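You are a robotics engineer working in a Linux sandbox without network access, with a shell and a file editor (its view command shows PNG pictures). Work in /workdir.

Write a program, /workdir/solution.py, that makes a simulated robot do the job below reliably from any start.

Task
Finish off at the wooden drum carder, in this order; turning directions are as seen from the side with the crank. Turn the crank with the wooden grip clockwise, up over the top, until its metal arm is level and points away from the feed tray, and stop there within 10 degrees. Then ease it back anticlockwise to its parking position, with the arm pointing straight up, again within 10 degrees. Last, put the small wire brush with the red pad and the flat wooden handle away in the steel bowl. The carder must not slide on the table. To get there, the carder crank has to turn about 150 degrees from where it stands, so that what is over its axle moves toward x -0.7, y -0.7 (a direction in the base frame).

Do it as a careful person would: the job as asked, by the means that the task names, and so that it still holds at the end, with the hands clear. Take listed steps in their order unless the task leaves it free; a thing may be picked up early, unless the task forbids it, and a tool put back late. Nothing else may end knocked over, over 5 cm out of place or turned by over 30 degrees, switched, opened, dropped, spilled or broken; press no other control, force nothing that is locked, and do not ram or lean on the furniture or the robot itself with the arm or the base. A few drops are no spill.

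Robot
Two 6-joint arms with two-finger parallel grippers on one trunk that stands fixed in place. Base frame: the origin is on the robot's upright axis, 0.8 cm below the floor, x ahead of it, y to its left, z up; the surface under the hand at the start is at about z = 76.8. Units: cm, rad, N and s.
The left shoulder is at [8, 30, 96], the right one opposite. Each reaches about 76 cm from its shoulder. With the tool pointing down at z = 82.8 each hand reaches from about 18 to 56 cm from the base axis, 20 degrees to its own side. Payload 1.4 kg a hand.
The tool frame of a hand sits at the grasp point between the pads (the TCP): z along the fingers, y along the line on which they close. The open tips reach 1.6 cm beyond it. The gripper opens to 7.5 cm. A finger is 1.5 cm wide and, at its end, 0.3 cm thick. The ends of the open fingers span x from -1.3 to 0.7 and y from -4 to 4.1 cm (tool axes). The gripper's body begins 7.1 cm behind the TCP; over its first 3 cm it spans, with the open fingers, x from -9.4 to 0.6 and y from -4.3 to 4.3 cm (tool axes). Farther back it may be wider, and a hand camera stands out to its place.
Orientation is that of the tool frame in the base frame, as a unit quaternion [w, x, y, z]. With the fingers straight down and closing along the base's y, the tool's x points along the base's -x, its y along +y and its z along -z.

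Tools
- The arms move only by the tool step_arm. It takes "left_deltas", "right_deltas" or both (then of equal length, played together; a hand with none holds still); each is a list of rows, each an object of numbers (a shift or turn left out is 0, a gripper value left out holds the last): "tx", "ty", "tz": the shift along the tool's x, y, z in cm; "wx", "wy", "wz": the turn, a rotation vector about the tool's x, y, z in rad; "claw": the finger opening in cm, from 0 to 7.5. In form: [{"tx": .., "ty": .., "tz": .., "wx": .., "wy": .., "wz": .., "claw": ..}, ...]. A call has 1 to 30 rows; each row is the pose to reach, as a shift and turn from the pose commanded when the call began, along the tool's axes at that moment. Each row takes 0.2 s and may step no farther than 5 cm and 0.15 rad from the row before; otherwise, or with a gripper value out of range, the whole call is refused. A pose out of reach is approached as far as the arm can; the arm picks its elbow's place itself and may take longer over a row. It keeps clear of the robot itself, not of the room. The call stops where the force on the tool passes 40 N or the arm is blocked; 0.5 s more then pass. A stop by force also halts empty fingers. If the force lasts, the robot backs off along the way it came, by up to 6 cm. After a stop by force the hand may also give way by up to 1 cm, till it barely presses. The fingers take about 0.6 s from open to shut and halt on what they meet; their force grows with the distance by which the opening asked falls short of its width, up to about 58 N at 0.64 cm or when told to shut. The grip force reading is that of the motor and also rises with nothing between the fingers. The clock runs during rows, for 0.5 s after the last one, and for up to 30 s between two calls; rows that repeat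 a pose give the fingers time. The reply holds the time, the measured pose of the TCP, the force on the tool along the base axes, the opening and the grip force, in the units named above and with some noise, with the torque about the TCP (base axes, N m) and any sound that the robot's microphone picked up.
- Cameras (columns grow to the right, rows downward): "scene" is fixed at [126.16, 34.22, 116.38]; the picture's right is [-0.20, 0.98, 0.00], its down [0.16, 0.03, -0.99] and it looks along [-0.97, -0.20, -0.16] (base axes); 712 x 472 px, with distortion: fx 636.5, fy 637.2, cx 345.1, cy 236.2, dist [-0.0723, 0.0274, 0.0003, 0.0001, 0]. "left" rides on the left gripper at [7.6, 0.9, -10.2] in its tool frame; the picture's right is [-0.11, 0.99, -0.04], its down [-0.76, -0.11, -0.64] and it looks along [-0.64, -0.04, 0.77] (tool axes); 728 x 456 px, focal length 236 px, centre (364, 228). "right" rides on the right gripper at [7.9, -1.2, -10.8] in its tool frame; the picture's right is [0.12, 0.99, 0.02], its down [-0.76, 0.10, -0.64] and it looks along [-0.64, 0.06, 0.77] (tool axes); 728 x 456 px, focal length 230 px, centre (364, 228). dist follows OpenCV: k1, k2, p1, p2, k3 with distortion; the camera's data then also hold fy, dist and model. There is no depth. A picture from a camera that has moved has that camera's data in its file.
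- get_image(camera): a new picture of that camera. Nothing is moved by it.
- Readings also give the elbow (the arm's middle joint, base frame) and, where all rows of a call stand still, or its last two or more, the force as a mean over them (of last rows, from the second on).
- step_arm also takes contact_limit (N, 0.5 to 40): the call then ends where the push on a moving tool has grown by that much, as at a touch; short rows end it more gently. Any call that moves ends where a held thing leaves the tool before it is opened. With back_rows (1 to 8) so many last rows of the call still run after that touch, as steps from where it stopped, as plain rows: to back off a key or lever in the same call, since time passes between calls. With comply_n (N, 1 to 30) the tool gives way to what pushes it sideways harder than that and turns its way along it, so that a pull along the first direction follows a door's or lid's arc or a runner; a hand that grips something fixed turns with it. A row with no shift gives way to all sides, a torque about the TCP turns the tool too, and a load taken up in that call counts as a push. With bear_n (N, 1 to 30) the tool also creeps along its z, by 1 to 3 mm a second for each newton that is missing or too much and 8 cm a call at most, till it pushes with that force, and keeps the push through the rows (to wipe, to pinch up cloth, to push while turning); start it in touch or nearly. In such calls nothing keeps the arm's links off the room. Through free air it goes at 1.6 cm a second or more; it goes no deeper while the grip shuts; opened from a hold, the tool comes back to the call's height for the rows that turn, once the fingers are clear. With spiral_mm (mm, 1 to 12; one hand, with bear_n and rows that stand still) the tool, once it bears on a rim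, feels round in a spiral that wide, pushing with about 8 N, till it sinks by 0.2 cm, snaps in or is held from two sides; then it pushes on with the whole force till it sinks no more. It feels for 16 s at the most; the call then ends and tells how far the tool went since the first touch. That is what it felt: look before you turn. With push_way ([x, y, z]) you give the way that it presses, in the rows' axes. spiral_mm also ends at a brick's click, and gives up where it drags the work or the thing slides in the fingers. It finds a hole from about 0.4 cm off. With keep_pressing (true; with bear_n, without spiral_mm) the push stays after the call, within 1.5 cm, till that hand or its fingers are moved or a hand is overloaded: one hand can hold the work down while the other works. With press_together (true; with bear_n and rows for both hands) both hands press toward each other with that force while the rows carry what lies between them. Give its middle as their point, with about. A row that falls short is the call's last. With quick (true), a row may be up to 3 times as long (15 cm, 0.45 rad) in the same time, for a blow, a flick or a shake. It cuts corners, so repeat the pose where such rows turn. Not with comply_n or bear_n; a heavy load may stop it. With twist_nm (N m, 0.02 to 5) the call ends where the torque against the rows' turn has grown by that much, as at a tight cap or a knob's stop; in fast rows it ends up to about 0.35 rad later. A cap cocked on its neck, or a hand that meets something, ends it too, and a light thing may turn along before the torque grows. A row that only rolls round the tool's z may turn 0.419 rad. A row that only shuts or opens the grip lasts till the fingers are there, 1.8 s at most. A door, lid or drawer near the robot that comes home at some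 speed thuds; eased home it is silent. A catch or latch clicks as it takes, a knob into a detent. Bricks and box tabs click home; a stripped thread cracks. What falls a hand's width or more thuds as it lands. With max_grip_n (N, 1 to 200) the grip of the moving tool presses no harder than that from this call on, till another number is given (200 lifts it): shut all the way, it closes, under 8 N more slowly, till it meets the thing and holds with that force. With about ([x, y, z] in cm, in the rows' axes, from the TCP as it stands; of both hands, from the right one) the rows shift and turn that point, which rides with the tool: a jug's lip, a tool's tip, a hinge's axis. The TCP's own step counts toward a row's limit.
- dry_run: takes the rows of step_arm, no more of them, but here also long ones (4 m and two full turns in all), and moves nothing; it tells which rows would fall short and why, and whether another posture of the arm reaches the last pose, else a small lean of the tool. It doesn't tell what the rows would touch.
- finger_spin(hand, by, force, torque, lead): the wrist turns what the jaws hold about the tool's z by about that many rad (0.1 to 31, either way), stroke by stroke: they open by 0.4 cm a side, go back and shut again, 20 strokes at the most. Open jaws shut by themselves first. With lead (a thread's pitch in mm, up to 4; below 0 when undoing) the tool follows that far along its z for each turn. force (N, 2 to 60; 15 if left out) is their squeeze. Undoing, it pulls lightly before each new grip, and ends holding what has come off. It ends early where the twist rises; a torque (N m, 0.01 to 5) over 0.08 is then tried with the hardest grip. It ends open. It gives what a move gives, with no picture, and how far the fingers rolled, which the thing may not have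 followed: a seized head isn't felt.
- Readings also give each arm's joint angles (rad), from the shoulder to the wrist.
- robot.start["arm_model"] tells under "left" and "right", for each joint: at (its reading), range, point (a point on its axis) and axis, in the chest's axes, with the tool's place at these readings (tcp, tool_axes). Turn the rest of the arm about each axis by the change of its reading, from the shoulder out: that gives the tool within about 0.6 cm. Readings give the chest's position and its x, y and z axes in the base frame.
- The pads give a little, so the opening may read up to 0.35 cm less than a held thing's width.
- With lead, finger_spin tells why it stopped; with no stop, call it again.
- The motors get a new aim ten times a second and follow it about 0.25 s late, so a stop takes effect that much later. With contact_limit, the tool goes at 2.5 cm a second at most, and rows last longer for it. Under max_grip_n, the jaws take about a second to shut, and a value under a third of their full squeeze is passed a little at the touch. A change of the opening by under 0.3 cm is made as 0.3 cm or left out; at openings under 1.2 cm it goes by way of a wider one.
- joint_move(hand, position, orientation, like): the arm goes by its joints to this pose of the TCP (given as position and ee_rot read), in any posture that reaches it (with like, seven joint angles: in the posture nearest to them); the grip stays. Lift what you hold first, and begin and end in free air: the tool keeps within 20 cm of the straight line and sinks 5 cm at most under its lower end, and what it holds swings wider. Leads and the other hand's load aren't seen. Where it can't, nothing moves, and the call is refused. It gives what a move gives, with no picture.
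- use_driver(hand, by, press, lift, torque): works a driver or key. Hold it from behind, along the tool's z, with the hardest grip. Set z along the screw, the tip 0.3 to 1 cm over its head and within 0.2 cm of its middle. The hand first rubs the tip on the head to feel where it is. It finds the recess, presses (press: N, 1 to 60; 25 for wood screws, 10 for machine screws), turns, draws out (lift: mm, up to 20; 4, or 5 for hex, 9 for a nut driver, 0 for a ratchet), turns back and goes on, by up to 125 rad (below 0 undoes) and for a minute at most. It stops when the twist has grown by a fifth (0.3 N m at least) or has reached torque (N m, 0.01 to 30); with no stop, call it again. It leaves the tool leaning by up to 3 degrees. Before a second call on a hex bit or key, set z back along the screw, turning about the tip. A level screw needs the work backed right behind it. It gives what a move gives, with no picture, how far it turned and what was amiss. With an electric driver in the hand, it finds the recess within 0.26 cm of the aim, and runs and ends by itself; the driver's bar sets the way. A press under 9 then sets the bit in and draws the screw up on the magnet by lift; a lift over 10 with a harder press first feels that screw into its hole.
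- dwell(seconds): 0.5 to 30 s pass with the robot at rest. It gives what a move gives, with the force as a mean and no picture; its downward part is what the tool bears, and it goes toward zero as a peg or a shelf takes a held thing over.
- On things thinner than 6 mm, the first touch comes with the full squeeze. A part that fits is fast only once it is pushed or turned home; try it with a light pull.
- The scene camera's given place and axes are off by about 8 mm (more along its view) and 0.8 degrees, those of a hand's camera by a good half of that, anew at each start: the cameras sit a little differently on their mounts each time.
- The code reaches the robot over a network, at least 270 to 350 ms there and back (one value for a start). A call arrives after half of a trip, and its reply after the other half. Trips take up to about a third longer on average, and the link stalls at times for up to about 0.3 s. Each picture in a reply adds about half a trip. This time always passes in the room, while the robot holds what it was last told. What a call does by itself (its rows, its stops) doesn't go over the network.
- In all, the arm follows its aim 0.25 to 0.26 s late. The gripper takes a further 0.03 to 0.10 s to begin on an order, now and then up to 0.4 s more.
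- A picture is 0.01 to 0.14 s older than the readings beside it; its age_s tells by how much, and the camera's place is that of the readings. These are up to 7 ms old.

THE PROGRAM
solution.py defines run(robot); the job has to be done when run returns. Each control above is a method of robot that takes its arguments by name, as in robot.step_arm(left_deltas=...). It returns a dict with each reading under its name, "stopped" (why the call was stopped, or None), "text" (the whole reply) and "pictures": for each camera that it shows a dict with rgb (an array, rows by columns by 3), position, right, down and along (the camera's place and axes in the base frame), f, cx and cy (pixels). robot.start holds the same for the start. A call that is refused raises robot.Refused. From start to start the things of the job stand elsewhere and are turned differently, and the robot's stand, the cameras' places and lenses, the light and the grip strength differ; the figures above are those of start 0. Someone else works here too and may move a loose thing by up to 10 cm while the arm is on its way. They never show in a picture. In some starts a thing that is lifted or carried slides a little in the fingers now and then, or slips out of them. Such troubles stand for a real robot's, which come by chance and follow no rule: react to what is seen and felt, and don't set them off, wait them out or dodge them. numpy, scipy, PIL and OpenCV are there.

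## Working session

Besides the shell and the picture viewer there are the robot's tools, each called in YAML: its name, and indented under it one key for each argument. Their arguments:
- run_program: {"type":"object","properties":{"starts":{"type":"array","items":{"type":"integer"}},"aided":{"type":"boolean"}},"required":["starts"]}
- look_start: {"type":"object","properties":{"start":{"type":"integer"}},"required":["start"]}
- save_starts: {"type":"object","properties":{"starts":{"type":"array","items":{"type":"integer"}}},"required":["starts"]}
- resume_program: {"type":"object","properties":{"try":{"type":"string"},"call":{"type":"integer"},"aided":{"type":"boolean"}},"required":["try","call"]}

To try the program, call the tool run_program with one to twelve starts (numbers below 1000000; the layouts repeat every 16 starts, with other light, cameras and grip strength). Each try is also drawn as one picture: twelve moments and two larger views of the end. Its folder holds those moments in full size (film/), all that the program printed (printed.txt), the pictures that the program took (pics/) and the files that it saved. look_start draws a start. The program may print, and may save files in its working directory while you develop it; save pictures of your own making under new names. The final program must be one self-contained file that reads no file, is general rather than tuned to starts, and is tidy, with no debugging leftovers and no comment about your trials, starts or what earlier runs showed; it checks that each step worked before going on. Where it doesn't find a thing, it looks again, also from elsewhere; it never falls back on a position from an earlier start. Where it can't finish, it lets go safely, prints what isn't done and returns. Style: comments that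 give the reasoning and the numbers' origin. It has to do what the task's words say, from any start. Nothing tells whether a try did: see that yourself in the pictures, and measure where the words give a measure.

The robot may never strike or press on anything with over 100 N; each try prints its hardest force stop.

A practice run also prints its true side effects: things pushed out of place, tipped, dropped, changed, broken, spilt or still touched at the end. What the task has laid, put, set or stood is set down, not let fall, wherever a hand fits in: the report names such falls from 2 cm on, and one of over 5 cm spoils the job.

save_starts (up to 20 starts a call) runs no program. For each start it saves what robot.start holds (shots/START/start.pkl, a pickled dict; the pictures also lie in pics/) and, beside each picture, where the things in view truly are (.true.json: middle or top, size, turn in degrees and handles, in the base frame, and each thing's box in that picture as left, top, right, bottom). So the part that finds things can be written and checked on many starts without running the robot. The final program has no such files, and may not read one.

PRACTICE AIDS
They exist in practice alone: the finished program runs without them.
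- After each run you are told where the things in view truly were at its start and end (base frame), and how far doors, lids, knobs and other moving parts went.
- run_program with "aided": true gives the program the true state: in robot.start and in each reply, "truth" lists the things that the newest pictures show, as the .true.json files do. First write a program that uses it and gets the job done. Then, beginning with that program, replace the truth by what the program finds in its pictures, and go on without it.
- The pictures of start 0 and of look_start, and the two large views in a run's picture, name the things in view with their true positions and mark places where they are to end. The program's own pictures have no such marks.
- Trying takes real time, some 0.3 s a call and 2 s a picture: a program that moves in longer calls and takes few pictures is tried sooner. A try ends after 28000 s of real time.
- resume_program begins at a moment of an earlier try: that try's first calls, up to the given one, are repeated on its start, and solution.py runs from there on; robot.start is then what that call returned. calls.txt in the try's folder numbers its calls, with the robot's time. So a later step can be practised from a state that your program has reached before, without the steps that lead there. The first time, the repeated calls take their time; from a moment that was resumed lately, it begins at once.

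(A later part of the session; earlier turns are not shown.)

```bash
cd /workdir && ls && wc -l src/*.py && cat src/*.py | sed -n 1,700p
```

```text
ba.py
dev.py
ed.py
ex1.py
ex2.py
ex3.py
ex4.py
flip.py
harness.py
kin.py
lean.py
mk.sh
mont.py
mot.py
ortho.py
p.sh
pics
rc.py
rk.py
runs
rv.py
sheet.py
shots
shove.py
solution.py
solution_016.py
src
src_014
src_lean
src_old
start0
su.py
summ.py
t1.py
t10.py
t11.py
t12.py
t13.py
t14.py
t15.py
t16.py
t17.py
t18.py
t19.py
t2.py
t20.py
t21.py
t22.py
t23.py
t24.py
t25.py
t26.py
t27.py
t28.py
t29.py
t3.py
t4.py
t5.py
t6.py
t7.py
t8.py
t9.py
tb.py
tq.py
tr.py
v
   75 src/a_head.py
  248 src/b_vision.py
  156 src/c_arm.py
  102 src/d_room.py
  215 src/e_crank.py
  283 src/f_brush.py
   39 src/g_run.py
 1118 total
"""Finish off at the drum carder: turn the crank level, park it upright, put the brush in the bowl.

The crank faces the robot's left, so the left hand does the work. Each thing is found by fitting
its outline to a picture from that hand's camera, and is looked at again from close by just before
it is touched: there the camera shares the arm's errors, so they cancel.

Lengths are in cm and angles in rad.
"""
import itertools
from contextlib import suppress

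import cv2
import numpy as np
from scipy.optimize import least_squares
from scipy.spatial.transform import Rotation

DEG = np.pi / 180
UP = np.array([0.0, 0.0, 1.0])


class Trouble(Exception):
    """A step did not work; the message says what was seen or felt."""


# ---------------------------------------------------------------- poses (4 x 4 matrices)

def pose(shift=(0, 0, 0), turn=(0, 0, 0)):
    """The pose with this shift and rotation vector; arrays of them give an array of poses."""
    shift, turn = np.broadcast_arrays(np.asarray(shift, float), np.asarray(turn, float))
    result = np.zeros(shift.shape[:-1] + (4, 4))
    result[..., :3, :3] = Rotation.from_rotvec(turn.copy()).as_matrix()
    result[..., :3, 3] = shift
    result[..., 3, 3] = 1
    return result


def carry(frame, points):
    """Points given in a frame (or in each of several), expressed in that frame's parent."""
    return np.asarray(points, float) @ np.swapaxes(frame[..., :3, :3], -1, -2) + frame[..., None, :3, 3]


def unit(vectors):
    return vectors / (np.linalg.norm(vectors, axis=-1, keepdims=True) + 1e-9)


def inv(frame):
    return np.linalg.inv(frame)


def turn_of(frame):
    return Rotation.from_matrix(frame[..., :3, :3]).as_rotvec()


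def yaw_of(frame):
    return np.arctan2(frame[1, 0], frame[0, 0])


def levelled(frame):
    return pose(frame[:3, 3], yaw_of(frame) * UP)


def apart(a, b):
    return np.linalg.norm(a[..., :3, 3] - b[..., :3, 3], axis=-1)


def pointing(place, yaw, dip):
    """A tool pose: fingers toward yaw, dipped under the level, closing sideways, camera beneath."""
    return pose(place, yaw * UP) @ pose(turn=(0, 90 * DEG + dip, 0))


def grid(*values):
    """All combinations of the values, one to a row; three pairs give the corners of a box."""
    return np.array(list(itertools.product(*values)), float)


# ---------------------------------------------------------------- outlines of the things

# How the colour changes on stepping into an outline: weights of the change in log red, green and
# blue, and of the size of that change whichever way it goes. A difference of logs is the same
# under any brightness and colour cast.
WOOD = (1, 0, -1, 0)
NOT_WOOD = (-1, 0, 1, 0)
PALE_WOOD = (0.8, 0.7, -1.3, 0.15)
RED = (1.5, -1.5, 0, 0)
GREY = (-2, 2.05, 0, 0.3)
BRIGHT = (-0.3, 0.8, 0.3, 0.1)
DARK = (-0.3, -0.3, -0.2, 0.1)


class Outline:
    """Points on a thing's edges in its own frame, joined from parts as edges() makes them."""

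    def __init__(self, *parts):
        self.points, self.along, self.inward, self.colour, self.bulge = map(np.concatenate, zip(*parts))

    def moved(self, frame):
        axes = frame[:3, :3].T
        return Outline((carry(frame, self.points), self.along @ axes, self.inward @ axes,
                        self.colour, self.bulge))


def edges(corners, colour, plane, spacing, bulge=0.0):
    """Samples of a line through corners in a plane's x and y, with the inside to its left.

    A rounded edge is given by its centre line: from any side it shows bulge farther out.
    """
    points, along = [], []
    corners = np.c_[corners, np.zeros(len(corners))]
    for a, b in zip(corners, corners[1:]):
        length = np.linalg.norm(b - a)
        count = max(1, round(length / spacing))
        points += [a + (b - a) * (k + 0.5) / count for k in range(count)]
        along += [(b - a) / length] * count
    axes = plane[:3, :3].T
    return (carry(plane, points), along @ axes, np.cross(UP, along) @ axes,
            np.tile(colour, (len(points), 1)), np.full((len(points), 1), bulge))


def rectangle(x0, x1, y0, y1):
    return [(x0, y0), (x1, y0), (x1, y1), (x0, y1), (x0, y0)]


def arc(x, y, radius, pieces, start_deg=0, end_deg=360):
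    angles = np.linspace(start_deg, end_deg, pieces + 1) * DEG
    return np.c_[x + radius * np.cos(angles), y + radius * np.sin(angles)]


def upright(y):
    return pose((0, y, 0), (90 * DEG, 0, 0))


def flat(z):
    return pose((0, 0, z))


# The figures below are the things' own dimensions, measured in pictures of them.

# The carder's origin is on the table under the axle, in the face of the side board with the crank;
# x runs toward the feed tray, y out toward the grip. Its parts: that board, the two metal straps
# and the maker's label on it, the crank's hub before it and the drum's cheek above it.
AXLE_HEIGHT = 13.5
CARDER = Outline(
    edges([(-11.3, 15.6), (-14.9, 6.2), (-14.9, 0.6), (43.1, 0.6), (43.1, 10.8)], WOOD, upright(0), 1.2),
    edges(rectangle(7.75, 16.75, 8.9, 11.05), NOT_WOOD, upright(0.1), 0.9),
    edges(rectangle(7.75, 16.75, 2.15, 4.3), NOT_WOOD, upright(0.1), 0.9),
    edges(rectangle(21.35, 30.1, 5.85, 9.05), NOT_WOOD, upright(0), 0.9),
    edges(arc(0, AXLE_HEIGHT, 1.25, 16), NOT_WOOD, upright(2.4), 2),
    edges(arc(0, AXLE_HEIGHT, 10.25, 14, 40, 145), WOOD, upright(-2.9), 2))

# The crank in a frame with z out along the axle and x along the metal arm; AXLE is that frame in the
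# carder's while the arm points up. Its parts: the hub, both edges of the arm, the cap on the grip.
AXLE = pose((0, 0, AXLE_HEIGHT), turn_of(np.column_stack([UP, (1, 0, 0), (0, 1, 0)])))
CRANK_RADIUS = 8.5
ARM_EDGES = [edges(arc(0, 0, 1.25, 10, 60, 300), NOT_WOOD, flat(2.4), 2),
             edges([(1, -0.65), (6.5, -0.65)], NOT_WOOD, flat(1.9), 0.5, bulge=0.3),
             edges([(6.5, 0.65), (1, 0.65)], NOT_WOOD, flat(1.9), 0.5, bulge=0.3)]
CRANK_ARM = Outline(*ARM_EDGES)
CRANK = Outline(*ARM_EDGES, edges(arc(CRANK_RADIUS, 0, 0.65, 10), NOT_WOOD, flat(11.75), 2))

# The bowl about the middle of its foot; BOWL_WALL is its section, as radius and height. It has two
# looks: in the light its rolled rim is a bright ring, in the hand's shadow just greyer than the table.
BOWL_WALL = np.array([(0, 0.2), (4.4, 0.2), (6.2, 1.1), (7.7, 2.8), (8.7, 5.3), (9.2, 9.3), (9.8, 9.4)])
RIM_RADIUS, RIM_HEIGHT = BOWL_WALL[-1]
LIT_BOWL = Outline(edges(arc(0, 0, RIM_RADIUS, 60), BRIGHT, flat(RIM_HEIGHT), 2),
                   edges(arc(0, 0, 9.35, 40), DARK, flat(9.15), 2))
SHADED_BOWL = Outline(edges(arc(0, 0, RIM_RADIUS, 80), GREY, flat(RIM_HEIGHT), 2))

# The brush about the middle of its underside, head toward x: a board 21.5 long and 1.2 thick with
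# rounded edges, 2.5 wide at the handle and 5.3 at the head, which carries the pad.
BRUSH_LENGTH = 21.5
HANDLE_WIDTH = 2.5
BOARD = [edges(corners, PALE_WOOD, flat(0.6), spacing, bulge=0.6) for corners, spacing in (
    ([(-10.15, -0.65), (3.3, -0.65), (3.3, -2.05), (10.15, -2.05), (10.15, 2.05), (3.3, 2.05), (3.3, 0.65),
      (-10.15, 0.65)], 0.7),
    ([(-10.15, 0.65), (-10.15, -0.65)], 0.2))]  # only the short end tells the length, so it counts more
BRUSH = Outline(*BOARD, edges(rectangle(3.2, 10.45, -2.3, 2.3), RED, flat(1.4), 0.6))
BRUSH_BACK = Outline(*BOARD)


# ---------------------------------------------------------------- finding outlines in a picture

# A fit counts as the thing itself where over half of what is in view of its outline lies on edges.
# Right where the thing is expected a chance match is unlikely, so there less will do.
FOUND = 0.55
CONFIRMED = 0.35


def share_of(votes, seen):
    """The mean vote of the points in view. A tenth of all count as misses, so no sliver scores high."""
    return votes.mean(-1) / (seen.mean(-1) + 0.1)


def best_fit(fits):
    return max(fits, key=lambda fit: fit[1])


class View:
    """A hand camera's picture, where it was taken, and which pixels the gripper leaves free."""

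    def __init__(self, picture, camera):
        self.camera = camera
        self.focal = picture["f"]
        self.centre = np.array([picture["cx"], picture["cy"]]) - 0.5
        # The added 15 of 255 keeps the grain of dark parts from passing for colour.
        self.log = np.log(np.asarray(picture["rgb"], np.float32) + 15)
        self.free = np.ones(self.log.shape[:2], np.float32)

    def project(self, points):
        local = (points - self.camera[:3, 3]) @ self.camera[:3, :3]
        return local[..., :2] / np.maximum(local[..., 2:], 0.5) * self.focal + self.centre

    def hide(self, corners):
        """Leave out what a convex body with these corners covers."""
        hull = cv2.convexHull(self.project(corners).astype(np.int32))
        cv2.fillConvexPoly(self.free, hull, 0)
        # The camera may sit 5 mm off its given place: 12 px either way at the fingers' distance.
        cv2.polylines(self.free, [hull], True, 0, 24)

    @staticmethod
    def sample(image, pixels):
        places = pixels.reshape(-1, pixels.shape[-2], 2).astype(np.float32)
        return cv2.remap(image, places, None, cv2.INTER_LINEAR).reshape(pixels.shape[:-1] + (-1,))

    def lay(self, outline, frames):
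        """The pixels of an outline's points and the unit normals toward its inside."""
        points, axes = carry(frames, outline.points), np.swapaxes(frames[..., :3, :3], -1, -2)
        along = outline.along @ axes
        across = unit(np.cross(along, points - self.camera[:3, 3]))
        across *= np.sign(np.sum(across * (outline.inward @ axes), -1, keepdims=True))
        points = points - outline.bulge * across
        pixels, ahead, within = (self.project(points + 0.1 * way) for way in (0, along, across))
        normals = unit((ahead - pixels)[..., ::-1] * (1, -1))
        return pixels, normals * np.sign(np.sum(normals * (within - pixels), -1, keepdims=True))

    def contrast(self, image, outline, pixels, step):
        """How much the colour changes the expected way across these pixels, and which are seen."""
        change = self.sample(image, pixels + step) - self.sample(image, pixels - step)
        seen = (self.sample(self.free, pixels + step) * self.sample(self.free, pixels - step))[..., 0] > 0.99
        size = np.linalg.norm(change, axis=-1)
        return seen * (np.sum(change * outline.colour[:, :3], -1) + size * outline.colour[:, 3]), seen

    def match(self, outline, frames, slack_px):
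        """A score under 1 for each pose; each point's vote saturates, so no glint can carry it."""
        image = cv2.GaussianBlur(self.log, (0, 0), slack_px / 2)
        scores = []
        for batch in np.array_split(frames, len(frames) // 2000 + 1):
            pixels, normals = self.lay(outline, batch)
            contrast, seen = self.contrast(image, outline, pixels, normals * slack_px)
            scores.append(share_of(contrast / (np.abs(contrast) + 0.25), seen))
        return np.concatenate(scores)

    def snap(self, outline, frame, guess, height_sd, tilt_sd):
        """Pull a pose onto the nearest edges, held loosely to the height and tilt of the guess.

        Returns the pose and the share of the outline's points in view that end on an edge.
        """
        image = cv2.GaussianBlur(self.log, (0, 0), 0.8)
        nudges = 1e-3 * np.eye(6)
        for reach_px in (10, 10, 7, 7, 5, 4, 3, 3, 3):
            pixels, normals = self.lay(outline, frame)
            offsets = np.arange(-reach_px, reach_px + 0.1, 0.25)[:, None]
            contrast, seen = self.contrast(image, outline, pixels + offsets[..., None] * normals, 1.2 * normals)
            # The nearer of two like edges wins; a change of colour by a fifth is a full edge.
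            gap = offsets[np.argmax(contrast * (1 - 0.3 * (offsets / reach_px) ** 2), 0), 0]
            strength = np.clip(contrast.max(0) / 0.2, 0, 1)
            nudged, _ = self.lay(outline, frame @ pose(nudges[:, :3], nudges[:, 3:]))
            slope = np.sum((nudged - pixels) * normals, -1).T / 1e-3
            *up, height = (inv(guess) @ frame)[2]
            sds = np.array([height_sd, tilt_sd, tilt_sd])
            hold = np.array([[*up, 0, 0, 0], [0, 0, 0, 0, -1, 0], [0, 0, 0, 1, 0, 0]]) / sds[:, None]
            owed = -np.array([height, up[0], up[1]]) / sds
            step = np.zeros(6)
            for _ in range(4):
                # Neighbouring points err together, so each counts as if it were 2 px unsure.
                weight = strength / (1 + ((gap - slope @ step) / (reach_px / 4)) ** 2) / 2 ** 2
                step = np.linalg.solve(slope.T * weight @ slope + hold.T @ hold + 0.05 * np.eye(6),
                                       slope.T * weight @ gap + hold.T @ owed)
            frame = frame @ pose(step[:3], step[3:])
        return frame, share_of((strength > 0.4) & (np.abs(gap) < 1.5), seen.any(0))

    def find(self, outline, guess, spread, yaw_spread, height_sd, tilt_sd):
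        """As snap, for a thing anywhere within spread and yaw_spread of the guess, in its plane."""
        random = np.random.default_rng(0)
        scale = np.array([spread, spread, 2 * height_sd, 1.5 * tilt_sd, 1.5 * tilt_sd, yaw_spread])

        def frames(tries):
            return guess @ pose(tries[:, :3], tries[:, 3:] * UP) @ pose(turn=tries[:, 3:] * (1, 1, 0))

        # Scatter ten tries to the square cm and a crowd within 2 cm of the guess, then breed from
        # the best with ever less jitter and slack.
        tries = random.uniform(-1, 1, (3000 + int(10 * (2 * spread) ** 2), 6)) * scale
        tries[:1000] *= 2 / spread
        jitter = np.minimum(scale / 2, (1.5, 1.5, 1, 0.03, 0.03, 0.15 if yaw_spread > 1 else 0.06))
        for slack_px, shrink in ((6, 1), (5, 0.7), (4, 0.4)):
            best = tries[np.argsort(-self.match(outline, frames(tries), slack_px))[:100]]
            brood = np.repeat(best, 20, 0) + random.normal(size=(2000, 6)) * jitter * shrink
            tries = np.vstack([best, np.clip(brood, -scale, scale)])
        tries = tries[np.argsort(-self.match(outline, frames(tries), 3))]
        # Snap the six best that differ from each other by 2 cm or 0.2 rad.
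        fits = []
        while len(tries) and len(fits) < 6:
            fits.append(self.snap(outline, frames(tries[:1])[0], guess, height_sd, tilt_sd))
            tries = tries[np.linalg.norm((tries - tries[0]) * (1, 1, 1, 10, 10, 10), axis=1) > 2]
        return best_fit(fits)


def camera_pose(picture):
< truncated lines 383-495 >
...ef play(self, path, claw=None):
        """Command these joint readings, one to a row and 30 rows to a call."""
        path = np.clip(path, self.low, self.high)
        for first in range(0, len(path), 30):
            part = path[first:first + 30]
            steps = inv(self.chain(self.command)[0]) @ self.chain(part)[0]
            rows = [dict(zip(("tx", "ty", "tz", "wx", "wy", "wz"), row))
                    for row in np.c_[steps[:, :3, 3], turn_of(steps)].tolist()]
            if claw is not None:
                rows = [{**row, "claw": float(claw)} for row in rows]
            reply = self.robot.step_arm(**{f"{self.side}_deltas": rows})
            self.note(reply)
            # A call that stops or falls short leaves the robot's own command where the arm is.
            self.command = self.joints if reply["stopped"] or "out of reach" in reply["text"] else part[-1]
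            if reply["stopped"]:
                raise Trouble(f"the {self.side} arm was stopped ({reply['stopped']})")

    def glide(self, joints, pace=3.0):
        """Go straight to these joint readings, by at most pace cm and 0.1 rad of the tool a row."""
        tools = self.chain(np.linspace(self.command, joints, 11))[0]
        steps = inv(tools[:-1]) @ tools[1:]
        count = len(steps) * max(np.linalg.norm(steps[:, :3, 3], axis=1).max() / pace,
                                 np.linalg.norm(turn_of(steps), axis=1).max() / min(0.1, pace / 20))
        self.play(np.linspace(self.command, joints, int(count) + 2)[1:])

    def move(self, goal, pace=3.0):
        self.glide(self.reach(goal), pace)

    def settle(self, goal):
        """Friction leaves the joints short of their command, so add what they lack, to within 3 mm."""
        joints = self.reach(goal)
        for _ in range(4):
            if apart(self.tool, goal) < 0.3:
                break
            self.glide(self.command + np.clip(0.9 * (joints - self.joints), -0.04, 0.04))

    def touch_down(self, goal, above):
        """Sink from so far above goal till something bears the hand or its load; whether it does."""
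        lag, levels = self.command - self.joints, []
        for height in np.arange(above, -3.5, -0.4):
            self.glide(self.reach(pose(height * UP) @ goal) + lag, 0.6)
            levels.append(self.tool[2, 3])
            # Friction may stall the hand for a step or two. Three steps without headway are a push of
            # some 6 N on these soft joints, which only a touch withstands.
            if len(levels) > 3 and levels[-4] - levels[-1] < 0.35:
                return True
        return False

    def grip(self, opening):
        """Set the fingers; the rows that stand still outlast the gripper's longest delay."""
        self.play([self.command] * 5, opening)

    def look(self):
        picture = self.robot.get_image(camera=self.side)["pictures"][self.side]
        view = View(picture, self.tool @ inv(self.read_tool) @ camera_pose(picture) @ self.camera_skew)
        for body in gripper_bodies(self.opening):
            view.hide(carry(self.tool, body))
        return view


# ---------------------------------------------------------------- keeping clear

# Balls (x, y, z, radius) that fill the brush: four in its head and a row along its handle.
BRUSH_BALLS = np.vstack([grid((5, 9.4), (-1.3, 1.3), [1.35], [1.35]), grid(range(-10, 4, 2), [0], [0.6], [1.2])])


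def box_distance(points, low, high):
    beyond = np.maximum(np.subtract(low, points), points - high)
    return np.linalg.norm(np.maximum(beyond, 0), axis=-1) + np.minimum(beyond.max(-1), 0)


def bowl_distance(points, bowl):
    local = points - bowl[:3, 3]
    section = np.stack([np.linalg.norm(local[..., :2], axis=-1), local[..., 2]], -1)
    offsets, sides = section[..., None, :] - BOWL_WALL[:-1], np.diff(BOWL_WALL, axis=0)
    share = np.clip(np.sum(offsets * sides, -1) / np.sum(sides ** 2, -1), 0, 1)
    return np.linalg.norm(offsets - share[..., None] * sides, axis=-1).min(-1)


class Bench:
    """Moves the arm among what stands about: table, carder, robot and, once it is found, the bowl."""

    def __init__(self, arm, carder):
        self.arm, self.carder, self.bowl = arm, carder, None
        # The tool's pose in the brush's frame while the brush is carried.
        self.grasp = None

    def gaps(self, joints, opening, grasp=None):
        """For each set of joint readings, how far each ball of the arm and its load is from all else."""
        half = opening / 2
        # Balls that fill gripper_bodies(), the wrist behind them and the camera on its strut.
        finger = np.vstack([(-0.3, half + 0.2, 0.8, 0.8), grid((-3.5, -0.5), [half + 0.6], [-2.4], [1.2]),
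                            grid((-8, -0.8), [half + 1], [-6.8], [1.6]), grid([-8.2], [3.2], (-7.8, -10), [1.6])])
        wrist = [(-4.4, 0, -10, 4.3), (-4.4, 0, -15, 4)]
        camera = [(3, 0.5, -12.5, 2), (*self.arm.mount[:3, 3], 2.5)]
        balls = np.vstack([finger, finger * (1, -1, 1, 1), wrist, camera])
        if grasp is not None:
            balls = np.vstack([balls, np.c_[carry(inv(grasp), BRUSH_BALLS[:, :3]), BRUSH_BALLS[:, 3]]])
        tools, points, axes = self.arm.chain(joints + self.arm.offsets)
        # Neither the forearm nor the fifth joint's motor, which stands out along its axis, rolls with the tool.
        forearm, motor = np.linspace(points[:, 3], points[:, 2], 5, axis=1), (points + 1.2 * axes)[:, 4:5]
        centres = np.concatenate([carry(tools, balls[:, :3]), forearm, motor], 1)
        radii = np.r_[balls[:, 3], [4.5] * 6]
        local = carry(inv(self.carder), centres)
        distances = [np.where(radii < 1, np.inf, local[..., 2]),  # the table, which fingertips may touch
                     box_distance(local, (-15, -27, 0), (43, 0.5, 17)),  # the carder's frame
                     box_distance(local, (-11, -25, 0), (11, -2, 25)),  # its drum
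                     box_distance(local, (-1.5, 0, 20.5), (1.5, 12, 23.5)),  # its grip, parked
                     box_distance(centres, (-10, -44, 78), (19, 44, 86))]  # the beam under the shoulders
        if self.bowl is not None:
            distances.append(bowl_distance(centres, self.bowl))
        return np.min(distances, 0) - radii

    def strain(self, tools, opening, rise=0):
        """A cost for being at each tool pose and up to rise above it; infinite where that is unsafe."""
        arm, cost = self.arm, np.zeros(len(tools))
        # Steps of under 4 cm, less than the wrist's radius, let nothing pass unseen between them.
        for height in np.linspace(0, rise, int(np.ceil(rise / 4)) + 1):
            fit = np.isfinite(cost)
            if fit.any():
                joints, reached = arm.solve(arm.raised(tools[fit], height))
                gap, spare = self.gaps(joints, opening).min(1), arm.spare(joints)
                # Places are known to about 1 cm: 2.5 cm of room and 0.25 rad of travel are ample.
                tight = np.maximum(2.5 - gap, 0) ** 2 + (10 * np.maximum(0.25 - spare, 0)) ** 2
                cost[fit] = np.where(reached & (gap > 0.8) & (spare > 0.04), np.maximum(cost[fit], tight), np.inf)
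        return cost

    def travel(self, goal, pace=3.0):
        """Go to goal straight, or by a bend of a hand's width where that leaves more room."""
        arm = self.arm
        start, end = arm.command, arm.reach(goal)
        anchors = arm.forward(np.linspace(start, end, 3))[:, None]
        bends, reached = arm.solve(pose(grid((-6, 0, 6), (-6, 0, 6), (1, 8))) @ anchors)
        vias = np.vstack([(start + end) / 2, bends[reached]])
        paths = np.concatenate([np.linspace(start, vias, 20, axis=1), np.linspace(vias, end, 20, axis=1)], 1)
        gaps = self.gaps(paths.reshape(-1, 6), arm.opening, self.grasp).reshape(len(vias), 40, -1)
        # Each part should keep 3 cm away and must keep 1 cm, less 5 mm of play, unless it is nearer
        # than that at one of the way's ends.
        ends = np.minimum(gaps[:, :1], gaps[:, -1:])
        lack = np.max(np.minimum(3, ends) - gaps, (1, 2)).clip(0)
        clear = np.all(gaps > np.minimum(1, ends) - 0.5, (1, 2))
        if not clear.any():
            raise Trouble(f"there is no clear way to {goal[:3, 3].round()}")
        lengths = np.linalg.norm(np.diff(paths, axis=1), axis=2).sum(1)
        best = np.argmin(np.where(clear, lack ** 2 + 2 * lengths, np.inf))
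        if best:
            arm.glide(vias[best], pace)
        arm.glide(end, pace)

    def look_at(self, spot):
        """A view with this spot in the free part of the picture, from as steep as the arm allows."""
        ways = grid((0, -25, 25, -50, 50), (85, 75, 65, 55, 45)) * DEG
        heading = yaw_of(self.carder) - 90 * DEG
        # From 25 cm the whole bowl fits between the fingertips and the picture's edge.
        tools = np.array([pointing(spot, heading + swing, dip) for swing, dip in ways]) @ pose((2, 0, -25))
        costs = self.strain(tools, WIDE_OPEN) + np.abs(ways[:, 0]) - 4 * ways[:, 1]
        if not np.isfinite(costs.min()):
            raise Trouble(f"there is no place to see {spot.round()} from")
        self.travel(tools[costs.argmin()])
        return self.arm.look()


# ---------------------------------------------------------------- the carder and its crank

# The crank's angle counts from upright toward the feed tray, which is anticlockwise as seen from
# the crank's side. Going down from the tray's side to LEVEL is thus clockwise, over the top.
LEVEL = -90 * DEG
PARKED = 0.0
# The task allows 10 degrees; 4 of them are kept for the error of the angle as it is seen.
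ANGLE_TOLERANCE = 6 * DEG
# 15 degrees a second: slow enough that the drum stops with the hand.
TURN_PER_ROW = 3 * DEG
# The wooden grip is thickest this far out from the side board, and is held there.
GRIP_OUT = 8.3
GRIP_WIDTH = 2.7
# From the robot's data; it only centres the first search.
ROUGH_TABLE_HEIGHT = 76.8


def facing(carder, place, dip, swing=0.0):
    """A tool pose at a place in the carder's frame, with the fingers toward its side board."""
    return carder @ pointing(place, swing - 90 * DEG, dip)


def outward(angle):
    """The direction of the crank's arm in the carder's frame."""
    return np.stack([np.sin(angle), 0 * angle, np.cos(angle)], -1)


def first_sight(arm):
    """Look for the carder from high over the table's near edge, anywhere ahead within reach."""
    for place, yaw, dip in (((34, 14, 108), -38, 45), ((36, 4, 106), -45, 42), ((36, 24, 108), -15, 42)):
        arm.move(pointing(place, yaw * DEG, dip * DEG))
        view = arm.look()
        # The crank's top is to go toward (-0.7, -0.7), so the tray lies toward about 45 degrees.
        guesses = [pose((62, y, ROUGH_TABLE_HEIGHT), 45 * DEG * UP) for y in (-28, -2)]
        carder, share = best_fit(view.find(CARDER, guess, 20, 30 * DEG, 4, 4 * DEG) for guess in guesses)
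        if share > FOUND:
            return view, carder
    raise Trouble("the carder is not to be seen")


def calibrate(arm, sightings):
    """Fit the arm's errors so that all sightings show one level carder, and return its pose.

    A sighting is the joints' readings and the carder's pose in the camera's frame.
    """
    marks = CARDER.points[::8]
    joints, relatives = map(np.array, zip(*sightings))
    seen = unit(carry(relatives, marks))
    first = levelled(arm.forward(joints[-1]) @ arm.mount @ relatives[-1])
    # The readings' error of 2 to 6 degrees is laid mostly on the light wrist joints; the last
    # three figures are for the camera on its bracket. A mark's bearing is good to 1 degree.
    usual = np.array([0.6, 0.8, 1.2, 4, 1.5, 2, 0.5, 0.5, 0.5]) * DEG

    def misfit(values):
        cameras = arm.chain(joints + values[:6])[0] @ arm.mount @ pose(turn=values[6:9])
        carder = first @ pose(values[9:12], values[12] * UP)
        return np.r_[np.ravel(unit(carry(inv(cameras) @ carder, marks)) - seen) / DEG, values[:9] / usual]

    values = least_squares(misfit, np.zeros(13)).x
    arm.offsets, arm.camera_skew = values[:6], pose(turn=values[6:9])
    return first @ pose(values[9:12], values[12] * UP)


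def find_carder(arm):
    """The carder's pose, from three sightings in unlike postures that also calibrate the arm."""
    view, carder = first_sight(arm)
    sightings = [(arm.joints, inv(view.camera) @ carder)]
    carder = calibrate(arm, sightings)
    # All these places are a good 10 cm beyond the grip's end and well above the bowl.
    for place, dip, swing in (((-6, 26, 30), 45, 15), ((10, 25, 27), 30, -10),
                              ((2, 30, 30), 38, 5), ((-2, 24, 27), 32, 10)):
        arm.move(facing(carder, place, dip * DEG, swing * DEG))
        view = arm.look()
        seen, share = view.find(CARDER, carder, 4, 5 * DEG, 2, 3 * DEG)
        if share > FOUND:
            sightings.append((arm.joints, inv(view.camera) @ seen))
            carder = calibrate(arm, sightings)
        if len(sightings) == 3:
            return carder
    raise Trouble("the carder is not where it first seemed to be")


class Crank:
    """The crank as last seen or felt. Its grip spins freely, so the hand keeps one attitude."""

    def __init__(self, arm, carder):
        self.arm, self.carder = arm, carder
        self.angle = None
        self.at_grip = False

    def see(self):
        """Take the carder's pose and the crank's angle from a new picture; whether it shows them."""
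        view = self.arm.look()
        seen, share = view.find(CARDER, self.carder, 3, 4 * DEG, 1, 1.5 * DEG)
        turns = seen @ AXLE @ pose(turn=np.outer(np.arange(0, 360, 0.5) * DEG, UP))
        scores = view.match(CRANK, turns, 2)
        # Wood grain and straps can match the hub or one edge, a third of the crank's outline.
        if share < FOUND or scores.max() < 0.33:
            return False
        # The arm's own edges give the finer angle, as they do not depend on where the axle is taken to be.
        rough = turns[scores.argmax()]
        self.angle = yaw_of(inv(seen @ AXLE) @ view.snap(CRANK_ARM, rough, rough, 0.3, 1 * DEG)[0])
        # Levelling about the middle of the grip's circle keeps that where the camera has it.
        middle = np.array([0, GRIP_OUT, AXLE_HEIGHT])
        self.carder = levelled(seen @ pose(middle)) @ pose(-middle)
        return True

    def find(self):
        """As see, for a free hand: from in front of the axle or, failing that, from either side."""
        for place, swing in (((0, 24, 28), 0), ((8, 24, 26), -10), ((-6, 24, 26), 15)):
            self.arm.move(facing(self.carder, place, 30 * DEG, swing * DEG))
            if self.see():
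                return
        raise Trouble("the crank is not to be seen")

    def hold_pose(self, angle, dip):
        """Where the tool holds the grip: 0.5 cm toward the camera, as the pads widen the other way."""
        place = (0, GRIP_OUT, AXLE_HEIGHT) + CRANK_RADIUS * outward(angle)
        return facing(self.carder, place, dip) @ pose((0.5, 0, 0))
```

```bash
cd /workdir && cat src/c_arm.py | sed -n 1,105p; tail -12 src/b_vision.py
```

```text
# ---------------------------------------------------------------- the arms

WIDE_OPEN = 7.5


class Arm:
    """One arm. Poses are meant as true ones: of the joints' readings plus their measured offsets.

    Moves are planned by the joints, so that every row on the way is within reach.
    """

    def __init__(self, robot, side):
        self.robot, self.side = robot, side
        model = robot.start["arm_model"][side]
        self.real = [k for k, axis in enumerate(model["axis"]) if any(axis)]
        self.home, self.points, self.axes, limits = (np.array(model[key], float)[self.real]
                                                     for key in ("at", "point", "axis", "range"))
        self.low, self.high = limits.T
        # The elbow is straight at about 0.25; keep it bent, and always the same way.
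        self.low[2] = 0.4
        self.chest = pose(robot.start["chest position"], turn_of(np.transpose(robot.start["chest axes"])))
        self.home_tool = pose(model["tcp"], turn_of(np.transpose(model["tool_axes"])))
        self.offsets, self.camera_skew = np.zeros(6), np.eye(4)
        self.note(robot.start)
        self.command = self.joints
        self.mount = inv(self.read_tool) @ camera_pose(robot.start["pictures"][side])

    def note(self, reply):
        self.joints = np.array(reply[f"{self.side}_joint angles"])[self.real]
        turn = Rotation.from_quat(np.roll(reply[f"{self.side}_ee_rot"], -1)).as_rotvec()
        self.read_tool = pose(reply[f"{self.side}_position"], turn)
        self.opening = reply[f"{self.side}_grip_width"]

    @property
    def tool(self):
        return self.forward(self.joints)

    def holds(self, width):
        """Whether the fingers stand at this width, given the pads' give and the spread of sizes."""
        return abs(self.opening - width) < 0.8

    def chain(self, angles):
        """The tool's pose, and a point on each joint's axis with that axis, at these angles."""
        frame, points, axes = self.chest, [], []
        for k, (point, axis) in enumerate(zip(self.points, self.axes)):
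            frame = frame @ pose(point, (angles[..., k, None] - self.home[k]) * axis) @ pose(-point)
            points.append(carry(frame, [point])[..., 0, :])
            axes.append(frame[..., :3, :3] @ axis)
        return frame @ self.home_tool, np.stack(points, -2), np.stack(axes, -2)

    def forward(self, joints):
        return self.chain(joints + self.offsets)[0]

    def solve(self, goals, lever=20):
        """Joint readings for each pose, and whether they reach it.

        A turn is weighed as the shift of a lever: as a rule the 20 cm from the wrist to the fingers.
        """
        goals = np.reshape(goals, (-1, 4, 4))
        joints = np.tile(self.home, (len(goals), 1))
        # Newton steps of at most 0.4, damped the more the greater the miss, so they settle out of reach too.
        for _ in range(30):
            tool, points, axes = self.chain(joints + self.offsets)
            miss = np.c_[goals[:, :3, 3] - tool[:, :3, 3], lever * turn_of(goals @ inv(tool))][..., None]
            slope = np.concatenate([np.cross(axes, tool[:, None, :3, 3] - points), lever * axes], -1)
            damping = (0.3 + 3 * np.linalg.norm(miss, axis=1, keepdims=True)) * np.eye(6)
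            for _ in range(2):
                step = np.linalg.solve(slope @ np.swapaxes(slope, 1, 2) + damping, slope @ miss)[..., 0]
                # A joint that is pulled against its end drops out, so that the others make up for it.
                slope[np.where(step > 0, joints >= self.high, joints <= self.low)] = 0
            step *= 0.4 / np.maximum(np.abs(step).max(1, keepdims=True), 0.4)
            joints = np.clip(joints + step, self.low, self.high)
        return joints, np.linalg.norm(miss, axis=(1, 2)) < 0.2

    def spare(self, joints):
        """The least travel left to any joint. The elbow's counts half: near straight it adds no reach."""
        return np.min(np.minimum(joints - self.low, self.high - joints) * (1, 1, 0.5, 1, 1, 1), -1)

    def reach(self, goal):
        """Joint readings for one pose; at the edge of the arm's reach the tool may lean by 10 degrees."""
        joints, reached = self.solve(goal)
        if not reached[0]:
            joints, _ = self.solve(goal, lever=8)
        miss = inv(goal) @ self.forward(joints[0])
        if np.linalg.norm(miss[:3, 3]) > 1.5 or np.linalg.norm(turn_of(miss)) > 10 * DEG:
            raise Trouble(f"the {self.side} hand does not reach {goal[:3, 3].round()}")
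        return joints[0]

    def raised(self, tools, height):
        """Tool poses lifted, and tipped as the shoulder alone would tip them: that costs no reach."""
        places = tools[..., :3, 3]
        out = (places - carry(self.chest, self.points[:1])[0]) * (1, 1, 0)
        # Within 45 cm of the shoulder there is reach to spare, so the tipping fades there.
        tip = np.cross(out, UP) * height / np.maximum(np.sum(out ** 2, -1, keepdims=True), 45 ** 2)
        return pose(places + height * UP, tip) @ pose(-places) @ tools

    def play(self, path, claw=None):
        """Command these joint readings, one to a row and 30 rows to a call."""
        path = np.clip(path, self.low, self.high)
        for first in range(0, len(path), 30):
            part = path[first:first + 30]
            steps = inv(self.chain(self.command)[0]) @ self.chain(part)[0]
            rows = [dict(zip(("tx", "ty", "tz", "wx", "wy", "wz"), row))
                    for row in np.c_[steps[:, :3, 3], turn_of(steps)].tolist()]
            if claw is not None:
def gripper_bodies(opening):
    """Corners of the two wedge-shaped fingers and of the body behind them, in the tool's frame.

    The spans are those of the robot's data; a finger thickens to 2.4 at its root.
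    """
    half = opening / 2
    finger = np.vstack([grid((-1.3, 0.7), (half, half + 0.3), [1.6]),
                        grid((-9.4, 0.6), (half, half + 2.4), [-6.5])])
    body = np.vstack([grid((-9.4, 0.6), (-4.3, 4.3), [-6.3]), grid((-9.4, 0), (-3.5, 3.5), [-11])])
    return finger, finger * (1, -1, 1), body
```

```bash
cd /workdir && sed -n 110,215p src/e_crank.py; cat src/g_run.py
```

```text
        for place, swing in (((0, 24, 28), 0), ((8, 24, 26), -10), ((-6, 24, 26), 15)):
            self.arm.move(facing(self.carder, place, 30 * DEG, swing * DEG))
            if self.see():
                return
        raise Trouble("the crank is not to be seen")

    def hold_pose(self, angle, dip):
        """Where the tool holds the grip: 0.5 cm toward the camera, as the pads widen the other way."""
        place = (0, GRIP_OUT, AXLE_HEIGHT) + CRANK_RADIUS * outward(angle)
        return facing(self.carder, place, dip) @ pose((0.5, 0, 0))

    def take(self):
        arm = self.arm
        if not self.see():
            self.find()
        # The steeper the hand, the higher its camera passes over the table; the wrist limits that.
        for dip in np.arange(30, 9, -4) * DEG:
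            joints, _ = arm.solve([self.hold_pose(angle, dip) for angle in (self.angle, PARKED, LEVEL / 2, LEVEL)])
            if arm.spare(joints).min() > 0.25:
                break
        arm.move(self.hold_pose(self.angle, dip) @ pose((0, 0, -9)))
        if not self.see():
            raise Trouble("the crank does not show in front of the hand")
        hold = self.hold_pose(self.angle, dip)
        self.at_grip = True
        arm.move(hold @ pose((0, 0, -6)), 1.5)
        arm.move(hold, 1)
        arm.settle(hold)
        arm.grip(0)
        if not arm.holds(GRIP_WIDTH):
            raise Trouble("the fingers missed the crank's grip")
        self.see()

    def release(self):
        """Open and draw back till the fingertips are well off the grip's end."""
        if self.at_grip:
            self.arm.glide(self.arm.joints, 0.5)
            self.arm.grip(WIDE_OPEN)
            self.arm.move(self.arm.tool @ pose((0, 0, -9)), 1.5)
            self.at_grip = False

    @staticmethod
    def circle(track, expected):
        """Centre and radius through the hand's places, given their errors and those of what is expected."""
        def misfit(values):
            off = np.linalg.norm((track - values[:3])[:, ::2], axis=1) - values[3]
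            return np.r_[off / 0.15, (values[:3] - expected) / 0.3, (values[3] - CRANK_RADIUS) / 0.15]

        values = least_squares(misfit, np.r_[expected, CRANK_RADIUS]).x
        return values[:3], values[3]

    def turn_to(self, goal):
        """Lead the held grip round its circle, pushing only along it so that the carder stays put."""
        arm, way = self.arm, np.sign(goal - self.angle)
        hand = inv(self.carder) @ arm.tool
        track = [hand[:3, 3]]
        expected = track[0] - CRANK_RADIUS * outward(self.angle)
        centre, radius, lead = expected, CRANK_RADIUS, 0.5
        for _ in range(50):
            left = way * (goal - self.angle)
            if left < 1.5 * DEG:
                break
            # A stroke takes a third of what is left, so even one that runs on does not overshoot.
            sweep = min(20 * DEG, left / 3)
            angles = self.angle + way * np.linspace(0, sweep, int(sweep / TURN_PER_ROW) + 3)[1:]
            places = centre + radius * outward(angles) + lead * outward(angles + way * 90 * DEG)
            arm.play(arm.solve(self.carder @ pose(places, turn_of(hand)))[0])
            if not arm.holds(GRIP_WIDTH):
                raise Trouble("the crank's grip slipped from the fingers")
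            track.append((inv(self.carder) @ arm.tool)[:3, 3])
            centre, radius = self.circle(np.array(track), expected)
            self.angle = np.arctan2(*(track[-1] - centre)[::2])
            # The soft arm only pushes as its command leads, by some 3 N a cm; 25 N would be forcing it.
            # The lead follows the stroke's shortfall, and is shed more readily than it is built up.
            shortfall = radius * way * (angles[-1] - self.angle)
            lead += shortfall - 0.2 * abs(shortfall)
            if lead > 8:
                raise Trouble("the crank does not give")
        # Take the push off and stand, so that this is a real stop.
        arm.glide(arm.joints, 0.5)
        arm.note(arm.robot.dwell(seconds=1.5))

    def set_to(self, goal, keep_hold):
        """Turn to goal and see that the crank stands there, with the hand off it unless keep_hold."""
        if not self.at_grip:
            self.take()
        way = np.sign(goal - self.angle)
        self.turn_to(goal)
        # Play in the wrist leaves the crank a little behind what the joints read.
        if self.see() and way * (goal - self.angle) > 2 * DEG:
            self.turn_to(goal)
        if not (keep_hold and self.see()):
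            self.release()
            if not self.see():
                self.find()
        if abs(self.angle - goal) > ANGLE_TOLERANCE:
            raise Trouble(f"the crank stands {abs(self.angle - goal) / DEG:.0f} degrees off")

    def keep_parked(self):
        """The crank gives way to a light touch, so look at it again after work beside it."""
        self.find()
        if abs(self.angle - PARKED) > ANGLE_TOLERANCE:
            print(f"The crank has strayed by {abs(self.angle - PARKED) / DEG:.0f} degrees; parking it again.")
            self.set_to(PARKED, keep_hold=False)


# ---------------------------------------------------------------- the job

def persist(robot, step, back_off, attempts):
    """Do a step; where it goes wrong, back off and begin it afresh from what is then to be seen."""
    reason = None
    for _ in range(attempts):
        try:
            if reason:
                back_off()
            return step()
        except (Trouble, robot.Refused) as trouble:
            reason = str(trouble)
            print(f"Backing off: {reason}.")
    back_off()
    raise Trouble(reason)


def run(robot):
    to_do = ["turning the crank level", "parking the crank", "putting the brush in the bowl",
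             "seeing that the crank is still parked"]
    left, right = Arm(robot, "left"), Arm(robot, "right")
    try:
        # Both hands start low over the table. The right one goes up, back and out to its own side,
        # clear of the crank and of the left arm.
        right.move(pose((-10, 0, 9)) @ right.tool)
        right.move(pointing((26, -46, 102), -40 * DEG, 80 * DEG))
        left.move(pose((-4, 0, 10)) @ left.tool)
        carder = find_carder(left)
        crank, tidying = Crank(left, carder), Tidying(left, carder)
        persist(robot, lambda: crank.set_to(LEVEL, keep_hold=True), crank.release, 3)
        print(f"Done: {to_do.pop(0)}.")
        persist(robot, lambda: crank.set_to(PARKED, keep_hold=False), crank.release, 3)
        print(f"Done: {to_do.pop(0)}.")
        persist(robot, tidying.put_away, tidying.back_off, 12)
        print(f"Done: {to_do.pop(0)}.")
        persist(robot, crank.keep_parked, crank.release, 3)
        print(f"Done: {to_do.pop(0)}.")
    except (Trouble, robot.Refused) as trouble:
        print(f"Not done: {'; '.join(to_do)} ({trouble}).")
```

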